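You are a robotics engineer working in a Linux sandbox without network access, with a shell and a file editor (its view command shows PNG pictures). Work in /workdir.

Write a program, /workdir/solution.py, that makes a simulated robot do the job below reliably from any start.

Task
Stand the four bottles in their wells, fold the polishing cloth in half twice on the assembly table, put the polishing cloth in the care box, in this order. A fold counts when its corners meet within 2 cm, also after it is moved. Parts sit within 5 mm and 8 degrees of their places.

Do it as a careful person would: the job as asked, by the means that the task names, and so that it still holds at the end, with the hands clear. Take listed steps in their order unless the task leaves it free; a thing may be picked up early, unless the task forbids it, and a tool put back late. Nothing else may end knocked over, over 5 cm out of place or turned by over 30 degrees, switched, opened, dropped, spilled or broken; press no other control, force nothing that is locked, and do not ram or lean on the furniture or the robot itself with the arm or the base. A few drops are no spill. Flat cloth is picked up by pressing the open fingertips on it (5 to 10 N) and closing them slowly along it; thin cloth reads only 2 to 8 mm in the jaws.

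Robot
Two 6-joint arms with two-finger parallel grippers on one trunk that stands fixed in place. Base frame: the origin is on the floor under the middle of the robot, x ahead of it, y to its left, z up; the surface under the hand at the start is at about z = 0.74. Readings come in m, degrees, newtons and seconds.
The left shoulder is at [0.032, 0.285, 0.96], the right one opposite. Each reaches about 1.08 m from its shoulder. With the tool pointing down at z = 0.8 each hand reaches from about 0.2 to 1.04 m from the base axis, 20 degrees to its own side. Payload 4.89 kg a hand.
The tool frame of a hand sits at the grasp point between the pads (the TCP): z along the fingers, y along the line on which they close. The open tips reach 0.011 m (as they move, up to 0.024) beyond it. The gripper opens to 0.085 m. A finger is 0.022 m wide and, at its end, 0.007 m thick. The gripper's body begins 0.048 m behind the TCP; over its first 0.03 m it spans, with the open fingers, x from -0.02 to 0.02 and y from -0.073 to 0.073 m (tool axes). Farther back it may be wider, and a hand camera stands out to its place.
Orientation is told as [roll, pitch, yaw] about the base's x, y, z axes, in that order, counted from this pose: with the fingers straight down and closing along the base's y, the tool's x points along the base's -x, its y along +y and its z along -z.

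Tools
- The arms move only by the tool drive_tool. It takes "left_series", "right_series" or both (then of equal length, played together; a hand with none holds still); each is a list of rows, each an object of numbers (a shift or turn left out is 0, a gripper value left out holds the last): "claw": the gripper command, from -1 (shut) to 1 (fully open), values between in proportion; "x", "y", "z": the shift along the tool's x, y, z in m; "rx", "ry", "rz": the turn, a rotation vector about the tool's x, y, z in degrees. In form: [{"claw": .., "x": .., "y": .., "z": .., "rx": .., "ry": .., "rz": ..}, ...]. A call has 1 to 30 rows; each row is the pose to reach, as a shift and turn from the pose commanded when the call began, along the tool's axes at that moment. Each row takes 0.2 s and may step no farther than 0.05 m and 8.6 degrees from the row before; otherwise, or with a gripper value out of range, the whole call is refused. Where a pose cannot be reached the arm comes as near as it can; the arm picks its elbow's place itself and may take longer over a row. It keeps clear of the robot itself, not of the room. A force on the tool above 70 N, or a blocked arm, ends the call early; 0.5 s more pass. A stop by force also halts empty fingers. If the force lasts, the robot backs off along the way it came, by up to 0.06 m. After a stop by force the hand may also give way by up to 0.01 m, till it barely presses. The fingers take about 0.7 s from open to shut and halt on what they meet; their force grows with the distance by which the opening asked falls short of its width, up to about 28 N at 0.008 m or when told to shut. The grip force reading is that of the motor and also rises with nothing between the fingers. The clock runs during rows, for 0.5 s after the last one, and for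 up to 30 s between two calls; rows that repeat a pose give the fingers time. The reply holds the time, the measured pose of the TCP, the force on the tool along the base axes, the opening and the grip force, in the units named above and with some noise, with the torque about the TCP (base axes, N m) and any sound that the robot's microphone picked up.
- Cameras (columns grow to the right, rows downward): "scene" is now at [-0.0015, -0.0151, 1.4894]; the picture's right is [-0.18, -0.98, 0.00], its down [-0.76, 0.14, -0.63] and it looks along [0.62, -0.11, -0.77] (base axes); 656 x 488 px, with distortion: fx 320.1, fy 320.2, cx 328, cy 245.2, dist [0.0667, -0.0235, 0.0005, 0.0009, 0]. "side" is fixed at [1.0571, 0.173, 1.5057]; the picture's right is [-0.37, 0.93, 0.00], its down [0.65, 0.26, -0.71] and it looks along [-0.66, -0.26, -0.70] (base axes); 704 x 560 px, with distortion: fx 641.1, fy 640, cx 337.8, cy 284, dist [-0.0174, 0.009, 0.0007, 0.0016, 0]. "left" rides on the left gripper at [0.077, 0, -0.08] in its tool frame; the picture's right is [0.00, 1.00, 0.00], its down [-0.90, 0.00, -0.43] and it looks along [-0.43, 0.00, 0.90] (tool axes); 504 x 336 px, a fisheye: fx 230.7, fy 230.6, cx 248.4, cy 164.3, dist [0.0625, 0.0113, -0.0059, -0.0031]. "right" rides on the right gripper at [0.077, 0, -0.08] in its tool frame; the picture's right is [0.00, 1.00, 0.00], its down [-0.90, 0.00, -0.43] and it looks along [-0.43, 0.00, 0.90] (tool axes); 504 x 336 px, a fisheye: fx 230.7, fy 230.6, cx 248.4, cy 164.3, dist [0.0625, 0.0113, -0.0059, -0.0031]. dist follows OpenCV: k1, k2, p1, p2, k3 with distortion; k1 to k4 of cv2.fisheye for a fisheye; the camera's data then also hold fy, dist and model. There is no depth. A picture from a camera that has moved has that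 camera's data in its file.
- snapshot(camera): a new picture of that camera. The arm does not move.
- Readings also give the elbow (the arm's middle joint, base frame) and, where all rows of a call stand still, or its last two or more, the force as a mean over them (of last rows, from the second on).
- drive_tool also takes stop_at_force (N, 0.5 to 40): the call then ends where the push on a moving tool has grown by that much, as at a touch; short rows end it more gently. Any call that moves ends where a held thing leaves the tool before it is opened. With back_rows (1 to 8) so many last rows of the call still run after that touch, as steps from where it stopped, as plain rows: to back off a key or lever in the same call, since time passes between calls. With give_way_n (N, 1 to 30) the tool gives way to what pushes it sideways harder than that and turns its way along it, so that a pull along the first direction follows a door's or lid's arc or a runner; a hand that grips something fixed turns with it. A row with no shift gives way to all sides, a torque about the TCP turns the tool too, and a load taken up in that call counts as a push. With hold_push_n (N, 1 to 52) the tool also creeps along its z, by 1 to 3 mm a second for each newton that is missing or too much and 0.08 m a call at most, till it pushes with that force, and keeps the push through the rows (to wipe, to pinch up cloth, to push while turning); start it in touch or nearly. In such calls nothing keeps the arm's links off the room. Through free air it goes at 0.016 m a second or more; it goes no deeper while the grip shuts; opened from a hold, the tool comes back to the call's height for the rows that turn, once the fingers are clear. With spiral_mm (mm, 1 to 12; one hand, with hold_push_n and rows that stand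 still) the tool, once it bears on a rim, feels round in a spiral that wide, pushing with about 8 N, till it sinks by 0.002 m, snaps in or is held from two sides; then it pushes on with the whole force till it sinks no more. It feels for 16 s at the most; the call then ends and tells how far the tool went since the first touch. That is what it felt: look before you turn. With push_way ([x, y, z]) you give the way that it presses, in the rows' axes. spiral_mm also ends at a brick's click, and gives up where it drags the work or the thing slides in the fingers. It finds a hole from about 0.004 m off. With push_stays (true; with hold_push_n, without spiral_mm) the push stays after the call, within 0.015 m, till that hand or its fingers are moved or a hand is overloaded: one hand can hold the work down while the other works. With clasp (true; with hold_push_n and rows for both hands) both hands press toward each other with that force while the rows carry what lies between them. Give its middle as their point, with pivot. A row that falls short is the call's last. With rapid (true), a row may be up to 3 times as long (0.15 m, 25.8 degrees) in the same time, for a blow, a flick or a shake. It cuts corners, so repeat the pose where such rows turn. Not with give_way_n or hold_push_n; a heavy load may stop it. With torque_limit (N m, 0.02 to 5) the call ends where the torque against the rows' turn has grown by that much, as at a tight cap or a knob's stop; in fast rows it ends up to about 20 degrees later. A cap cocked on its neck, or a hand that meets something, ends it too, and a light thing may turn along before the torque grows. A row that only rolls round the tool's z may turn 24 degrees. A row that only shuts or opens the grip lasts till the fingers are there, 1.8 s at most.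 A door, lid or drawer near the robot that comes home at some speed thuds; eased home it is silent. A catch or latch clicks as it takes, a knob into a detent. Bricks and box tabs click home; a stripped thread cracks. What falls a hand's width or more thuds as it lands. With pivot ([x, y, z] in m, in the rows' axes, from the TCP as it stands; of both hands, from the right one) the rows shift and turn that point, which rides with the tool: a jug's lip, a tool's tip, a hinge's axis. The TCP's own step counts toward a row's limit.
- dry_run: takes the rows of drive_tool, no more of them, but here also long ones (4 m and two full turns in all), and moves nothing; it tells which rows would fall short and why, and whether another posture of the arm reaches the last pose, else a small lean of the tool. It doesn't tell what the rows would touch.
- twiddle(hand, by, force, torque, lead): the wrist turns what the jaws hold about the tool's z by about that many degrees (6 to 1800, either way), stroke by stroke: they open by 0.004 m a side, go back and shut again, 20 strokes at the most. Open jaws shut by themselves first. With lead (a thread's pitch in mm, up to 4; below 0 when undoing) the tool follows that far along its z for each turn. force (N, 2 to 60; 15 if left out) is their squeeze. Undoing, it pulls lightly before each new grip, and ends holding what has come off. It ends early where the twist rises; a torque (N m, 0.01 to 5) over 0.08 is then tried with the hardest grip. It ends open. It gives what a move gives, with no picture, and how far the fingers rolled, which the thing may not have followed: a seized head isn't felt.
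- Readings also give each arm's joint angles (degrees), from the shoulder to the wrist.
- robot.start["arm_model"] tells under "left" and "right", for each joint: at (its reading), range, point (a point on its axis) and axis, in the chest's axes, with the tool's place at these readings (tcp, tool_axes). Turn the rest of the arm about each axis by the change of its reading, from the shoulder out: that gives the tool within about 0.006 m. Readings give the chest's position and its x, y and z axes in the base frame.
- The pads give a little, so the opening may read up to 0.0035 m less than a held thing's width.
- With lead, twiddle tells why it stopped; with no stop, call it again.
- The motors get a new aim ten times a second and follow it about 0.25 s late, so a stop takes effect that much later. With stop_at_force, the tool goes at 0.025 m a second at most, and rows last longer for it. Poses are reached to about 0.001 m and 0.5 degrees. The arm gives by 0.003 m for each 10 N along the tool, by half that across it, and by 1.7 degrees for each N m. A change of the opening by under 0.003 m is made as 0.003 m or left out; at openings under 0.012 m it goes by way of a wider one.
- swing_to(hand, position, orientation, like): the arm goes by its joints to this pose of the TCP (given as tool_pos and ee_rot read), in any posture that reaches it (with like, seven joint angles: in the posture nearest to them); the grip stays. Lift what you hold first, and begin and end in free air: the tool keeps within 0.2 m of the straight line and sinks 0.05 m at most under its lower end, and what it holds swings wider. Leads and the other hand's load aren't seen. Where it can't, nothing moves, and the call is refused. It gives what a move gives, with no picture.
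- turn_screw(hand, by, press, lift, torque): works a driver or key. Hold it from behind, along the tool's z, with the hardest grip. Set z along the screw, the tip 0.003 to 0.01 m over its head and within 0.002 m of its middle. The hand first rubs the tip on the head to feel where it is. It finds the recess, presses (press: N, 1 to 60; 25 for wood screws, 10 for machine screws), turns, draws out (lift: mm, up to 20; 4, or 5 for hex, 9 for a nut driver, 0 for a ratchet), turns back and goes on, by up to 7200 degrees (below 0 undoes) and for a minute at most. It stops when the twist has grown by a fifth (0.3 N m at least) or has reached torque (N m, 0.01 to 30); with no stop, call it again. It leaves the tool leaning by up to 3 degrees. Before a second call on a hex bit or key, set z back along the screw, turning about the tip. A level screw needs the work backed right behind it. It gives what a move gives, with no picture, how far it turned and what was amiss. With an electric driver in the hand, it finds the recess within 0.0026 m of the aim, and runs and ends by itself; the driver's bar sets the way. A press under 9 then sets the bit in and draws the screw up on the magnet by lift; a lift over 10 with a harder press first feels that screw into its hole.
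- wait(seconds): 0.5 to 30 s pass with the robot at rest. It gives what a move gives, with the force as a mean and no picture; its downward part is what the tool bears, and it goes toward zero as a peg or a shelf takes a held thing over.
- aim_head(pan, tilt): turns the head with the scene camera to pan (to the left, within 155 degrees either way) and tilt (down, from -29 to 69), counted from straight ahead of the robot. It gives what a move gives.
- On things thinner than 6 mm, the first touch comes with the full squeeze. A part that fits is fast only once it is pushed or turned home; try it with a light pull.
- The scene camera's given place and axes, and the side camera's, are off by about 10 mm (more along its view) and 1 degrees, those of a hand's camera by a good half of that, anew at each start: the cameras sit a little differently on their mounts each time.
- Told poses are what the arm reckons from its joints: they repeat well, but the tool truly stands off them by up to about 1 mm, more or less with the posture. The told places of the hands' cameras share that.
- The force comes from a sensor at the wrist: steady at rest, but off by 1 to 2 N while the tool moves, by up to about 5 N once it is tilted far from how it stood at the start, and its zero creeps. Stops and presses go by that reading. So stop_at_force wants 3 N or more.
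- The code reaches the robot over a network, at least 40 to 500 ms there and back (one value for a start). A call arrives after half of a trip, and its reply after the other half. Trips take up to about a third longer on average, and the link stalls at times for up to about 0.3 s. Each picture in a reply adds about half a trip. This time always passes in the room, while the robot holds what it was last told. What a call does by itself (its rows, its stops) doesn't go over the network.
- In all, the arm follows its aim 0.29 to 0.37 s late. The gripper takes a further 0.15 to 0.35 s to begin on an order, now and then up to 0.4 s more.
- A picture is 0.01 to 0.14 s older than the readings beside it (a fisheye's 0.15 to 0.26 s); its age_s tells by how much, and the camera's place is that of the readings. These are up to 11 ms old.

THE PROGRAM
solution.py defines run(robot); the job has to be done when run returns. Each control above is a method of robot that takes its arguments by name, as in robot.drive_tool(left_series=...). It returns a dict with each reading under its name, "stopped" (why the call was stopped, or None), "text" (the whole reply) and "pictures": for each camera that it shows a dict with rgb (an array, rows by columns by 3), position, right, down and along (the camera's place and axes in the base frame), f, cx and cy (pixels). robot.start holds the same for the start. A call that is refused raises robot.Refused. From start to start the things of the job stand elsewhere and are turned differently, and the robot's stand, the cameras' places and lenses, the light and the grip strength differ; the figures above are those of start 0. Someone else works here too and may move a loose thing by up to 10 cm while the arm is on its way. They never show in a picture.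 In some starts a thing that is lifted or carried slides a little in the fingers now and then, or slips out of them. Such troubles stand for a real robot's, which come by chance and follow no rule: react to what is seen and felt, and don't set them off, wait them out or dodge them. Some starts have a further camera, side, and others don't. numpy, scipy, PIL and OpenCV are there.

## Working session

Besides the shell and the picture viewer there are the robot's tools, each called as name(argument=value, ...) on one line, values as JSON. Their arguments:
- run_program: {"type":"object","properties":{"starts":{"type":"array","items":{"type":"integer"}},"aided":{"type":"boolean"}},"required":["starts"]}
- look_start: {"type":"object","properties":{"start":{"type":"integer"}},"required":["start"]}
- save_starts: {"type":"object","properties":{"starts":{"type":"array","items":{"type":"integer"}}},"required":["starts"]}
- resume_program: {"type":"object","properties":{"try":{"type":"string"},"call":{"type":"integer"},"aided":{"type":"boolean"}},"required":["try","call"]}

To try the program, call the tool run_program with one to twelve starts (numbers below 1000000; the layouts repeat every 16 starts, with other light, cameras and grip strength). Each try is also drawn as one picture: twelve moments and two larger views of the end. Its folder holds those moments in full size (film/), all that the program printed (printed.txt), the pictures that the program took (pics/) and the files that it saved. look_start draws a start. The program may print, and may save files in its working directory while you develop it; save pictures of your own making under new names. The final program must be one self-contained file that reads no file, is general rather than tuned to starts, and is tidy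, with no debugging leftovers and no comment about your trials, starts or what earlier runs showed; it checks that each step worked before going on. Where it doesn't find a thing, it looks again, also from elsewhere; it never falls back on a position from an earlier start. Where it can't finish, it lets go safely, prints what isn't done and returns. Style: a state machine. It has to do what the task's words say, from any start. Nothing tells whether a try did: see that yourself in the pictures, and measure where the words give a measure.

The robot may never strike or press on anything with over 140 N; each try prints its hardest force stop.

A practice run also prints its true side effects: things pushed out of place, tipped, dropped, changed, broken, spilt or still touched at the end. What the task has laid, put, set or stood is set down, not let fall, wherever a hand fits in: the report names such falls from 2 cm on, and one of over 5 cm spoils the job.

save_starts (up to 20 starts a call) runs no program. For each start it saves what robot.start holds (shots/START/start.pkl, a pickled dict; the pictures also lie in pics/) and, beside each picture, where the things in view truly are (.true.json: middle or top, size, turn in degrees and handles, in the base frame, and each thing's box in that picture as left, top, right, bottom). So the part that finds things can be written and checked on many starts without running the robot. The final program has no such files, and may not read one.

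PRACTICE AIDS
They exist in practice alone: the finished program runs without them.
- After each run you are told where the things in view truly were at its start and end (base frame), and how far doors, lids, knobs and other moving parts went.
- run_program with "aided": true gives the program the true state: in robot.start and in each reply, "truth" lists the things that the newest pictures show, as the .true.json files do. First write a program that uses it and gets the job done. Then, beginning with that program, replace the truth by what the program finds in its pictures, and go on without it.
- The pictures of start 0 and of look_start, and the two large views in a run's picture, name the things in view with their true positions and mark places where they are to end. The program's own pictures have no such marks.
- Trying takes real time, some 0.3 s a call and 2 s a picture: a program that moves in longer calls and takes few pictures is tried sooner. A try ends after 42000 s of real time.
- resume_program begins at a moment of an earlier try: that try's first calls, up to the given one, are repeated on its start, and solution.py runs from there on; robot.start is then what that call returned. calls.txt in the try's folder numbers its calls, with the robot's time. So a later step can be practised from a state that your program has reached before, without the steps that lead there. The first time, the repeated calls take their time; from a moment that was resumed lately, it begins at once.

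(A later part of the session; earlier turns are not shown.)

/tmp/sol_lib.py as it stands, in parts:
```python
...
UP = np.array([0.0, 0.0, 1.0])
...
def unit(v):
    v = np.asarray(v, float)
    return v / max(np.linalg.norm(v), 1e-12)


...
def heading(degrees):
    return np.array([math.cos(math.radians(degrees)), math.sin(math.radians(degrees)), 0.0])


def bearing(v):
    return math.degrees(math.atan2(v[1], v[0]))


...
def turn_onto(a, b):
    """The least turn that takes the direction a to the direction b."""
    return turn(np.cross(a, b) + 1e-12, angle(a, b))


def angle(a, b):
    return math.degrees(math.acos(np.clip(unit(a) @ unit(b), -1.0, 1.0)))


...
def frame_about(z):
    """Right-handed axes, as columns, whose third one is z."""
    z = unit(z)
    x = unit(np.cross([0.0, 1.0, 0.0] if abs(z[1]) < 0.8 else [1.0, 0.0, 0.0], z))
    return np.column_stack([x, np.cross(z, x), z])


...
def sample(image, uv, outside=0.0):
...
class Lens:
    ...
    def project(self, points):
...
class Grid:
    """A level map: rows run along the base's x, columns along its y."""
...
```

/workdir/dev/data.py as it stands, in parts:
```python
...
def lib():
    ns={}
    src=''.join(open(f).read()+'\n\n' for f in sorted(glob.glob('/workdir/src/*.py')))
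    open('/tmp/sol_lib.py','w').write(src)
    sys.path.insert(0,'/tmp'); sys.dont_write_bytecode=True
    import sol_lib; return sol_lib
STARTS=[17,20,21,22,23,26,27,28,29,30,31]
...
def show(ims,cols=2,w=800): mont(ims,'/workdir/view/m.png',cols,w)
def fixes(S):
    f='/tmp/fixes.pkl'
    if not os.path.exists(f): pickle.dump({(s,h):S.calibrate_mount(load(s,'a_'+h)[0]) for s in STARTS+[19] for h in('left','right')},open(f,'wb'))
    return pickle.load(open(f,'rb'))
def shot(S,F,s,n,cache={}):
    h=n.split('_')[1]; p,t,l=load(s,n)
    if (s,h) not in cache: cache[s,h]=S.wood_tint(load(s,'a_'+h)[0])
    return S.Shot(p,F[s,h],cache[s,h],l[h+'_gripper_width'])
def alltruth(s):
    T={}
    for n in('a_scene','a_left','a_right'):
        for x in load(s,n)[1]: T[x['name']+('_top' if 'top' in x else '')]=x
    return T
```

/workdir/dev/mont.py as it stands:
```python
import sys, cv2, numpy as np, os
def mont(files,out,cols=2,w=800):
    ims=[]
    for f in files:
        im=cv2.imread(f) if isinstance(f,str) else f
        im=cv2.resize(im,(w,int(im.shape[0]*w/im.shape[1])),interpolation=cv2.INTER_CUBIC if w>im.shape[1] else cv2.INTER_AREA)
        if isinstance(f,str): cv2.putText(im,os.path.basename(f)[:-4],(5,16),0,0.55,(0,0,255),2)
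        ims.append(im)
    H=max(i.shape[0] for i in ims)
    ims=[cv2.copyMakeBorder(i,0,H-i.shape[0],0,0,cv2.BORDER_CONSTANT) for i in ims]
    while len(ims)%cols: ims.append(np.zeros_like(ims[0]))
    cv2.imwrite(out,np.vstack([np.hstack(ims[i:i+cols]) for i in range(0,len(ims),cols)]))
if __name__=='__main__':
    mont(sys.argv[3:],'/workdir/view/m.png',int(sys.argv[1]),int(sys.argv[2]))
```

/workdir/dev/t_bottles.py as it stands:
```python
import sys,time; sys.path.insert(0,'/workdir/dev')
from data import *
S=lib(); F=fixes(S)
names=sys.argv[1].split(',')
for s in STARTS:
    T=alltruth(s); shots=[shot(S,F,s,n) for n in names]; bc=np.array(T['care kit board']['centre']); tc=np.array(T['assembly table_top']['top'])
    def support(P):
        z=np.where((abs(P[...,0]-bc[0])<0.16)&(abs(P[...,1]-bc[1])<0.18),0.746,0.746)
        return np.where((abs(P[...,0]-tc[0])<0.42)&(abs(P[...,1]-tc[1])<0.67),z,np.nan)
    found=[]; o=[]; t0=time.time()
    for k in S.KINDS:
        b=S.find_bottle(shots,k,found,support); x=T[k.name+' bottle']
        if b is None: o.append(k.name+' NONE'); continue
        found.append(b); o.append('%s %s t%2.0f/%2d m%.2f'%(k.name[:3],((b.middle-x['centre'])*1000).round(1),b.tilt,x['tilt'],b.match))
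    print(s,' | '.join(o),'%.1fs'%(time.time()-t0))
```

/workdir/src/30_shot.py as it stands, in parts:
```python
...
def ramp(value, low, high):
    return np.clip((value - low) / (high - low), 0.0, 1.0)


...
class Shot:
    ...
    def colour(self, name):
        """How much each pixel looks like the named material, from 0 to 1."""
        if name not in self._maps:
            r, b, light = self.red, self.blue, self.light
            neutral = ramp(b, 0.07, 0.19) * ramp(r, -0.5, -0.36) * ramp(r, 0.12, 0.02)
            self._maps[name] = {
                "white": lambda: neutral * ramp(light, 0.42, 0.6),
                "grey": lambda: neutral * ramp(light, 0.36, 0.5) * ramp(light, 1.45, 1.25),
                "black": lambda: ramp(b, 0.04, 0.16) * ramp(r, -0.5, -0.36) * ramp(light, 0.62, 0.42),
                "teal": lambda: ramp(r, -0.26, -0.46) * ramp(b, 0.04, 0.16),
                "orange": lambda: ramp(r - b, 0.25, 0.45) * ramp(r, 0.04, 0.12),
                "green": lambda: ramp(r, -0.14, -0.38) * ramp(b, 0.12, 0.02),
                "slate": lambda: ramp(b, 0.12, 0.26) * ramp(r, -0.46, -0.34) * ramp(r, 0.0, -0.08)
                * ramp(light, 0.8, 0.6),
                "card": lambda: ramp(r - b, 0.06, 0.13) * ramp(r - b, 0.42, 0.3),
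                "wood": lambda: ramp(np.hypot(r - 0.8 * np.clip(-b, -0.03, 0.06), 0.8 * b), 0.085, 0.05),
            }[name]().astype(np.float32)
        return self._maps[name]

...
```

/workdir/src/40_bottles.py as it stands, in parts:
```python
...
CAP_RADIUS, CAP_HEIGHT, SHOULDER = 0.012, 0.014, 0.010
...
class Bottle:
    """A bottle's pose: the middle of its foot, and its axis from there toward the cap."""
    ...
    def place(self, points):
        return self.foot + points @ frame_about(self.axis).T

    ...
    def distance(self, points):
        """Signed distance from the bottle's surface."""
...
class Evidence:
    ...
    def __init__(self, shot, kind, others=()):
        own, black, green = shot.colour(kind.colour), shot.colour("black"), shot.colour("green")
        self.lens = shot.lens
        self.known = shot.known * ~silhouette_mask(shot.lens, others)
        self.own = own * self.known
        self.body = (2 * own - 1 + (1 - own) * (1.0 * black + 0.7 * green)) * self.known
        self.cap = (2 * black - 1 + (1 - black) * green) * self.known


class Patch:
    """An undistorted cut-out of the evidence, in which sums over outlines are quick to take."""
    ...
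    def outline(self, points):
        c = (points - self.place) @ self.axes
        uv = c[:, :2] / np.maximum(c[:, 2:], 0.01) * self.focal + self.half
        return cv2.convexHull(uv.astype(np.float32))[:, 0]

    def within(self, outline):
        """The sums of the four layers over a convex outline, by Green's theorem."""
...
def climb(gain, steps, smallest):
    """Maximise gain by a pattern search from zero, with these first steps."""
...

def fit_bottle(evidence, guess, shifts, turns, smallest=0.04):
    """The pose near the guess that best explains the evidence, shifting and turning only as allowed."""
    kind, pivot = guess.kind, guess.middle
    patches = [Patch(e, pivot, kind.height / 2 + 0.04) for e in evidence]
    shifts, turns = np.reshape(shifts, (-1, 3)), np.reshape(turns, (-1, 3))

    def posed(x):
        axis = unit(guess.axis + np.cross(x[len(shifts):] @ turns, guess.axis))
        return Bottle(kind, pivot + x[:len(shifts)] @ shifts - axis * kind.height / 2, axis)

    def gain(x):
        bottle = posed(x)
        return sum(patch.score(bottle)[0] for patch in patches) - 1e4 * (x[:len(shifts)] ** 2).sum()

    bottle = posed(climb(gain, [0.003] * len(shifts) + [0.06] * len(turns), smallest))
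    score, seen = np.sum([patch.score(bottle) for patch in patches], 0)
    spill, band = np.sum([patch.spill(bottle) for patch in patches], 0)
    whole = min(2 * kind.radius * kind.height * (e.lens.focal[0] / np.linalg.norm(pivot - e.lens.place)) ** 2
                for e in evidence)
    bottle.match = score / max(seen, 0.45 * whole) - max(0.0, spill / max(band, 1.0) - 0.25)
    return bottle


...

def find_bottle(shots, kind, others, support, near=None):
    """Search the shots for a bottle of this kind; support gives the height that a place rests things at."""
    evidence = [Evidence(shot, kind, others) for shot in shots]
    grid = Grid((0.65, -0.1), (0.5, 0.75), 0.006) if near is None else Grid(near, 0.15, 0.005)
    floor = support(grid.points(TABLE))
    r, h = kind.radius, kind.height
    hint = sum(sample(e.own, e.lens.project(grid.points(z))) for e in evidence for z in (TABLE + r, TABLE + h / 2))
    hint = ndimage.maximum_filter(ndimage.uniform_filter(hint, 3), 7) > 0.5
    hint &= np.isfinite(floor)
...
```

```bash
cd /workdir; python3 - <<'E'
import re
p='src/40_bottles.py'; s=open(p).read()
s=s.replace('''        self.lens = shot.lens
        self.known = shot.known''','''        self.lens, self.rgb = shot.lens, shot.rgb
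        self.known = shot.known''')
a=s.index('def fit_bottle'); b=s.index('def find_bottle')
s=s[:a]+'''def varied(guess, shifts, turns, x):
    """The guess, shifted along the shifts and turned about the turns by the amounts x."""
    shifts, turns = np.reshape(shifts, (-1, 3)), np.reshape(turns, (-1, 3))
    axis = unit(guess.axis + np.cross(x[len(shifts):] @ turns, guess.axis))
    return Bottle(guess.kind, guess.middle + x[:len(shifts)] @ shifts - axis * guess.kind.height / 2, axis)


def rate_bottle(evidence, bottle, patches=None):
    """Set the bottle's match: near 1 where body and cap show as they should and nothing like them beside."""
    kind = bottle.kind
    patches = patches or [Patch(e, bottle.middle, kind.height / 2 + 0.03) for e in evidence]
    score, seen = np.sum([patch.score(bottle) for patch in patches], 0)
    spill, band = np.sum([patch.spill(bottle) for patch in patches], 0)
    _, cap, cap_seen, _ = np.sum([patch.within(patch.outline(bottle.place(kind.cap))) for patch in patches], 0)
    whole = min(2 * kind.radius * kind.height * (e.lens.focal[0] / np.linalg.norm(bottle.middle - e.lens.place)) ** 2
                for e in evidence)
    bottle.match = (score / max(seen, 0.45 * whole) - max(0.0, spill / max(band, 1.0) - 0.2)
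                    + 0.4 * min(0.0, (cap + 10) / (cap_seen + 20)))
    return bottle


def fit_bottle(evidence, guess, shifts, turns, smallest=0.2):
    """The pose near the guess that covers the most evidence, shifting and turning only as allowed."""
    patches = [Patch(e, guess.middle, guess.kind.height / 2 + 0.04) for e in evidence]

    def gain(x):
        bottle = varied(guess, shifts, turns, x)
        return sum(patch.score(bottle)[0] for patch in patches) - 1e4 * (x[:len(shifts)] ** 2).sum()

    x = climb(gain, [0.003] * len(shifts) + [0.06] * len(turns), smallest)
    return rate_bottle(evidence, varied(guess, shifts, turns, x), patches)


def contour(bottle, eye):
    """Points and normals, in the bottle's own axes, of the edges that an eye sees of it."""
    kind, frame = bottle.kind, frame_about(bottle.axis)
    eye = (eye - bottle.foot) @ frame
    neck = kind.height - CAP_HEIGHT
    points, normals = [], []
    sides = [(kind.radius, z) for z in np.linspace(0.004, neck - SHOULDER - 0.003, 22)]
    for r, z in sides + [(CAP_RADIUS, neck + 0.004), (CAP_RADIUS, neck + 0.007), (CAP_RADIUS, neck + 0.01)]:
        if np.hypot(*eye[:2]) > 1.2 * r:
            for sign in (1, -1):
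                out = heading(bearing(eye) + sign * math.degrees(math.acos(r / np.hypot(*eye[:2]))))
                points.append(r * out + z * UP)
                normals.append(out)
    for r, z, end in ((kind.radius - 0.0004, 0.0004, -1), (CAP_RADIUS - 0.0003, kind.height - 0.0003, 1),
                      (kind.radius, neck - SHOULDER, 0)):
        for a in range(0, 360, 10):
            out = heading(a)
            normal = unit(np.cross(np.cross(UP, out), r * out + z * UP - eye))
            normal *= np.sign(normal @ (out + end * UP))
            if normal @ out > 0 and (normal[2] * end > 0 if end else 0 < normal[2] < 0.35):
                points.append(r * out + z * UP)
                normals.append(normal)
    if not points:
        return np.zeros((0, 3)), np.zeros((0, 3))
    points, normals = np.array(points), np.array(normals)
    toward = (eye - points) / np.linalg.norm(eye - points, axis=1)[:, None]
    sight = points[:, None] + toward[:, None] * np.arange(0.004, 0.06, 0.004)[None, :, None]
    clear = Bottle(kind, np.zeros(3), UP).distance(sight).min(1) > -0.002
    return points[clear] @ frame.T, normals[clear] @ frame.T


def colour_edges(rgb, known, uv, normal, span):
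    """Where, within span pixels along each normal, the colour changes most steeply, and how strongly."""
    offsets = np.arange(-span - 2, span + 2.01, 0.25)
    line = uv[:, None] + offsets[None, :, None] * normal[:, None]
    slope = np.linalg.norm(ndimage.gaussian_filter1d(sample(rgb, line), 3, axis=1, order=1), axis=2)
    slope = slope[:, 6:-6] * (1 - 0.3 * (offsets[6:-6] / span) ** 2)
    best, rows = slope.argmax(1), np.arange(len(uv))
    inner = np.clip(best, 1, slope.shape[1] - 2)
    a, b, c = slope[rows, inner - 1], slope[rows, inner], slope[rows, inner + 1]
    fine = np.clip(0.5 * (a - c) / np.minimum(a - 2 * b + c, -1e-9), -1, 1)
    whole = (sample(known, line).min(1) > 0.9) & (best == inner)
    return offsets[inner + 6] + 0.25 * fine, np.where(whole, b, 0.0)


def sharpen_bottle(evidence, guess, shifts, turns):
    """Move the guess, as allowed, till its contour lies on the edges in the pictures."""
    spread = np.array([0.004] * len(shifts) + [0.1] * len(turns))
    x = np.zeros(len(spread))
    for span in (3.0, 2.0, 1.5):
        bottle, marks = varied(guess, shifts, turns, x), []
        for e in evidence:
            points, normals = contour(bottle, e.lens.place)
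            if len(points):
                uv = e.lens.project(bottle.foot + points)
                out = e.lens.project(bottle.foot + points + 1e-4 * normals) - uv
                out /= np.maximum(np.linalg.norm(out, axis=1), 1e-9)[:, None]
                offset, strength = colour_edges(e.rgb, e.known, uv, out, span)
                marks.append((e.lens, points, uv + offset[:, None] * out, out * ramp(strength, 0.8, 3.0)[:, None]))

        def misfit(y):
            now = varied(guess, shifts, turns, y)
            swing = turn_onto(bottle.axis, now.axis)
            return np.concatenate([((lens.project(now.foot + points @ swing.T) - edge) * out).sum(1)
                                   for lens, points, edge, out in marks] + [y / spread])

        x = least_squares(misfit, x, loss="cauchy", f_scale=0.5, x_scale=spread, max_nfev=25).x
    return rate_bottle(evidence, varied(guess, shifts, turns, x))


def settle_bottle(evidence, guess):
    """Refine a resting bottle: upright, level or, where that fits clearly better, at a slant."""
    shifts = np.eye(3)[:2] if len(evidence) < 2 else np.eye(3)
    axis, turns = (UP, []) if guess.tilt < 45 else (unit(guess.axis * [1, 1, 0]), [UP])
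    plain = Bottle(guess.kind, guess.middle - axis * guess.kind.height / 2, axis)
    plain = sharpen_bottle(evidence, fit_bottle(evidence, plain, shifts, turns), shifts, turns)
    if len(evidence) < 2:
        return plain
    turns = frame_about(plain.axis).T[:2]
    start = plain if plain.match > 0.7 else fit_bottle(evidence, guess, shifts, turns)
    slanted = sharpen_bottle(evidence, start, shifts, turns)
    return slanted if slanted.match > plain.match + 0.03 and angle(slanted.axis, plain.axis) > 4 else plain


'''+s[b:]
open(p,'w').write(s)
p='src/30_shot.py'; s=open(p).read()
s=s.replace('''ramp(r, -0.5, -0.36) * ramp(r, 0.12, 0.02)''','''ramp(r, -0.5, -0.36) * ramp(r + b, 0.3, 0.2)''')
s=s.replace('''"black": lambda: ramp(b, 0.04, 0.16) * ramp(r, -0.5, -0.36) * ramp(light, 0.62, 0.42),''','''"black": lambda: ramp(b, 0.04, 0.16) * ramp(r, -0.5, -0.36) * ramp(r + b, 0.42, 0.28)
                * ramp(light, 0.62, 0.42),''')
open(p,'w').write(s)
E
python3 dev/t_bottles.py a_right,e_right
python3 - <<'E'
import sys; sys.path.insert(0,'/workdir/dev')
from data import *
S=lib(); F=fixes(S); ims=[]
for s in (22,28,30):
    sh=shot(S,F,s,'a_right'); c=sh.colour
    ims.append(sh.rgb.astype(np.uint8)[...,::-1].copy())
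    ims.append((np.dstack([c('slate'),c('wood'),c('card')])*255*sh.known[...,None]).astype(np.uint8))
    ims.append((np.dstack([c('black')+c('teal')*0.5,c('green')*0.5+c('grey')+c('teal')*0.5,c('orange')+c('white')]).clip(0,1)*255*sh.known[...,None]).astype(np.uint8))
show(ims,3,560)
E
```

```text
17 cle [-0.2 -1.3  0.1] t 0/ 0 m0.82 | sea [ 1.1 -0.9 -1.8] t90/90 m0.82 | pol [397.1 637.4  -4.1] t 0/ 0 m0.75 | fil [ 0.3 -2.2  0.2] t90/90 m0.85 5.4s
20 cle [ 0.6 -0.5 -0.3] t90/90 m0.56 | sea [-0.2 -0.5 -1.5] t90/90 m0.82 | pol [-0.1 -0.9 -0.8] t90/90 m0.77 | fil [-1.2  1.  -3.7] t90/90 m0.88 3.8s
21 cle [-1.6 -0.3 -1.5] t 0/ 0 m0.90 | sea [-1.2 -0.7  0.8] t 0/ 0 m0.70 | pol [559.1 638.5  -8.3] t 0/ 0 m0.76 | fil [-0.8  0.1  1. ] t 0/ 0 m0.89 4.1s
22 cle [ 0.4 -0.4 -1.2] t 0/ 0 m0.83 | sea [-0.5  1.3 -4.7] t90/90 m0.82 | pol [0.7 0.4 0.6] t 0/ 0 m0.66 | fil [ 0.6 -0.1 -0.7] t 0/ 0 m0.61 4.6s
23 cle [ 0.1 -0.4 -1.1] t 0/ 0 m0.75 | sea [-0.4 -0.1 -3.3] t90/90 m0.82 | pol [-0.1 -1.  -1.8] t 0/ 0 m0.60 | fil [ 0.6 -0.5 -0.5] t 0/ 0 m0.71 4.3s
26 cle [-2.4  0.7 -2.2] t90/90 m0.63 | sea [-2.9  0.4  0. ] t 0/ 0 m0.77 | pol [-3.3  0.8 -0.8] t90/90 m0.76 | fil [-2.5  0.1  1.9] t90/90 m0.88 3.9s
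27 cle [-1.1 -0.4  1.6] t90/90 m0.91 | sea [-0.9 -0.4  0.9] t 0/ 0 m0.71 | pol [-0.1 -0.7  0.2] t90/90 m0.71 | fil [-0.6 -0.3  1.1] t 0/ 0 m0.77 3.1s
28 cle [ 0.4 -0.3 -0.1] t 0/ 0 m0.79 | sea [-0.3 -0.4 -2.2] t90/90 m0.88 | pol [-0.1  0.1  0.2] t 0/ 0 m0.64 | fil [-0.2 -0.8 -1.1] t90/90 m0.81 4.0s
29 cle [ 0.7 -0.5  0.9] t90/90 m0.91 | sea [ 0.5 -0.3 -0.3] t 0/ 0 m0.76 | pol [-0.2 -0.5 -0.4] t 0/ 0 m0.75 | fil [-0.7 -1.3 -5.3] t 0/ 0 m0.82 3.5s
30 cle [-0.5 -0.2 -1.2] t 0/ 0 m0.82 | sea [ 0.2 -0.4 -1. ] t 0/ 0 m0.64 | pol [ 0.1  0.5 -2.9] t90/90 m0.75 | fil [ 1.  -4.9  5. ] t90/90 m0.78 3.4s
31 cle [ 0.2  0.1 -0.8] t 0/ 0 m0.77 | sea [ 0.7  1.1 -0.9] t90/90 m0.82 | pol [ 0.1 -0.3 -0.5] t90/90 m0.83 | fil [ 0.5  0.2 -1.9] t 0/ 0 m0.66 3.1s
```

View /workdir/view/m.png

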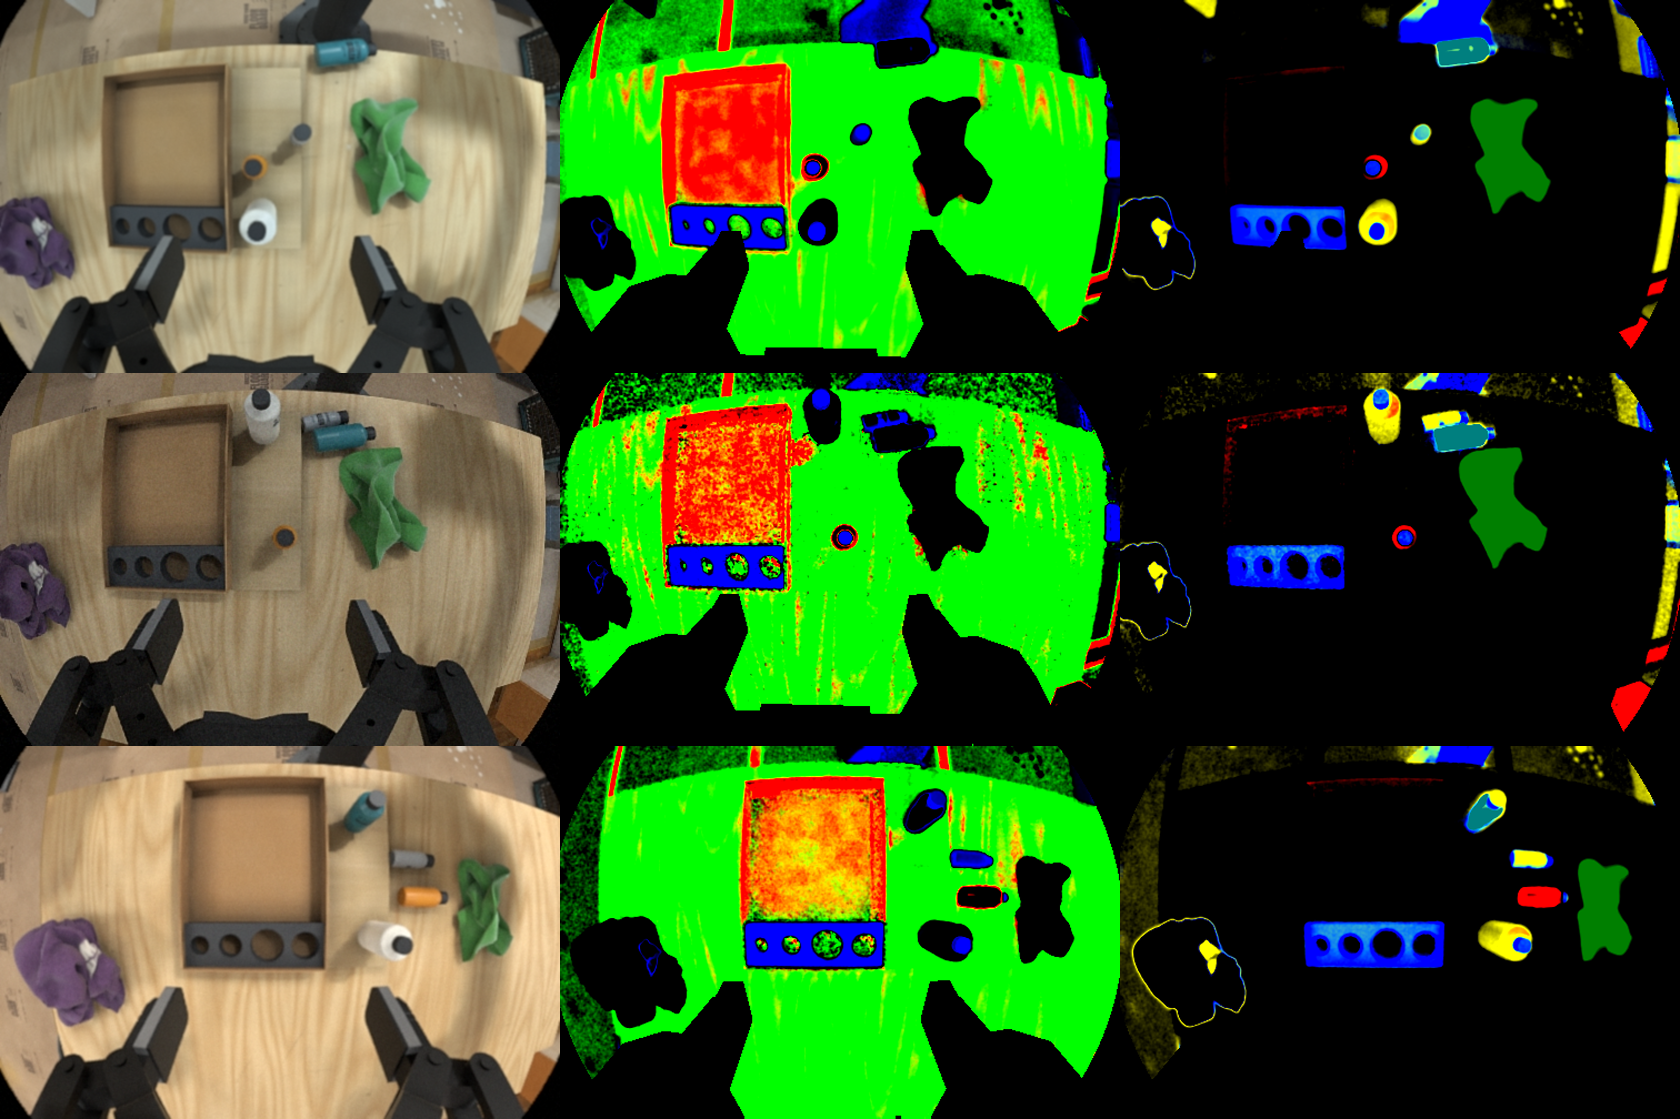

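```bash
cd /workdir; python3 - <<'E'
import sys; sys.path.insert(0,'/workdir/dev')
from data import *
S=lib(); F=fixes(S); ims=[]
for s in STARTS:
    T=alltruth(s); tc=np.array(T['assembly table_top']['top']); o=[]
    for n in('a_right','a_left','e_right'):
        sh=shot(S,F,s,n); y=sh.lens.place[1]
        for x in(-0.42,-0.36):
            P=S.Grid((tc[0]+x,y),(0.015,0.25),0.005).points(0.74).reshape(-1,3); k=sh.seen(P)>0.9
            if k.sum()<20: o.append(' '*22); continue
            uv=sh.lens.project(P[k]); r,b,l=[S.sample(cv2.GaussianBlur(m,(0,0),2),uv) for m in(sh.red,sh.blue,sh.light)]
            d=r+b; o.append('%5.2f %5.2f d%5.2f..%5.2f'%(np.median(r),np.median(b),*np.percentile(d,[15,70])))
        o.append('|')
    print(s,*o)
E
```

```text
17  0.04  0.05 d 0.08.. 0.11 -0.00  0.01 d-0.01.. 0.01 |  0.00  0.09 d 0.08.. 0.12  0.01 -0.03 d-0.03..-0.01 |  0.01  0.05 d 0.05.. 0.07 -0.01  0.00 d-0.02.. 0.01 |
20  0.02  0.06 d 0.06.. 0.10  0.03 -0.03 d-0.01.. 0.03 | -0.01  0.10 d 0.08.. 0.11 -0.00 -0.01 d-0.02.. 0.01 |                        -0.01  0.02 d 0.00.. 0.02 |
21                        -0.01  0.02 d 0.01.. 0.03 |  0.01  0.08 d 0.08.. 0.10 -0.00  0.03 d-0.02.. 0.02 |  0.01  0.06 d 0.06.. 0.07 -0.01  0.02 d 0.00.. 0.03 |
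22  0.03  0.07 d 0.02.. 0.09 -0.00  0.01 d-0.02.. 0.01 |  0.01  0.08 d 0.08.. 0.11  0.01 -0.03 d-0.03..-0.01 |  0.02  0.04 d 0.04.. 0.07 -0.01  0.01 d-0.02.. 0.01 |
23  0.00  0.08 d 0.06.. 0.09 -0.00  0.01 d-0.00.. 0.01 | -0.00  0.09 d 0.07.. 0.10 -0.00  0.00 d-0.03.. 0.00 |                        -0.01  0.01 d-0.01.. 0.01 |
26  0.04  0.06 d 0.06.. 0.11 -0.01  0.03 d 0.01.. 0.03 |  0.02  0.08 d 0.08.. 0.11  0.02 -0.03 d-0.02.. 0.00 |  0.02  0.05 d 0.05.. 0.08 -0.01  0.03 d 0.00.. 0.03 |
27  0.00  0.09 d 0.06.. 0.10  0.05 -0.03 d 0.01.. 0.03 |  0.00  0.08 d 0.06.. 0.09 -0.01  0.02 d-0.01.. 0.02 |                        -0.01  0.03 d 0.01.. 0.03 |
28  0.01  0.08 d 0.07.. 0.10 -0.02  0.04 d 0.01.. 0.04 |  0.01  0.09 d 0.09.. 0.11  0.00  0.01 d-0.02.. 0.02 |  0.02  0.06 d 0.07.. 0.08 -0.02  0.04 d 0.01.. 0.05 |
29                        -0.01  0.03 d 0.01.. 0.03 |  0.01  0.08 d 0.07.. 0.10 -0.00  0.03 d-0.01.. 0.02 |                        -0.01  0.03 d 0.01.. 0.02 |
30  0.00  0.08 d 0.06.. 0.10  0.03 -0.03 d-0.00.. 0.04 |  0.00  0.08 d 0.06.. 0.09 -0.01  0.02 d-0.01.. 0.02 |  0.01  0.06 d 0.07.. 0.08 -0.02  0.04 d 0.01.. 0.03 |
31  0.02  0.06 d 0.07.. 0.10  0.00 -0.00 d-0.01.. 0.02 |  0.01  0.08 d 0.07.. 0.10  0.01 -0.04 d-0.04..-0.00 |  0.01  0.06 d 0.07.. 0.07 -0.01  0.01 d-0.00.. 0.01 |
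```

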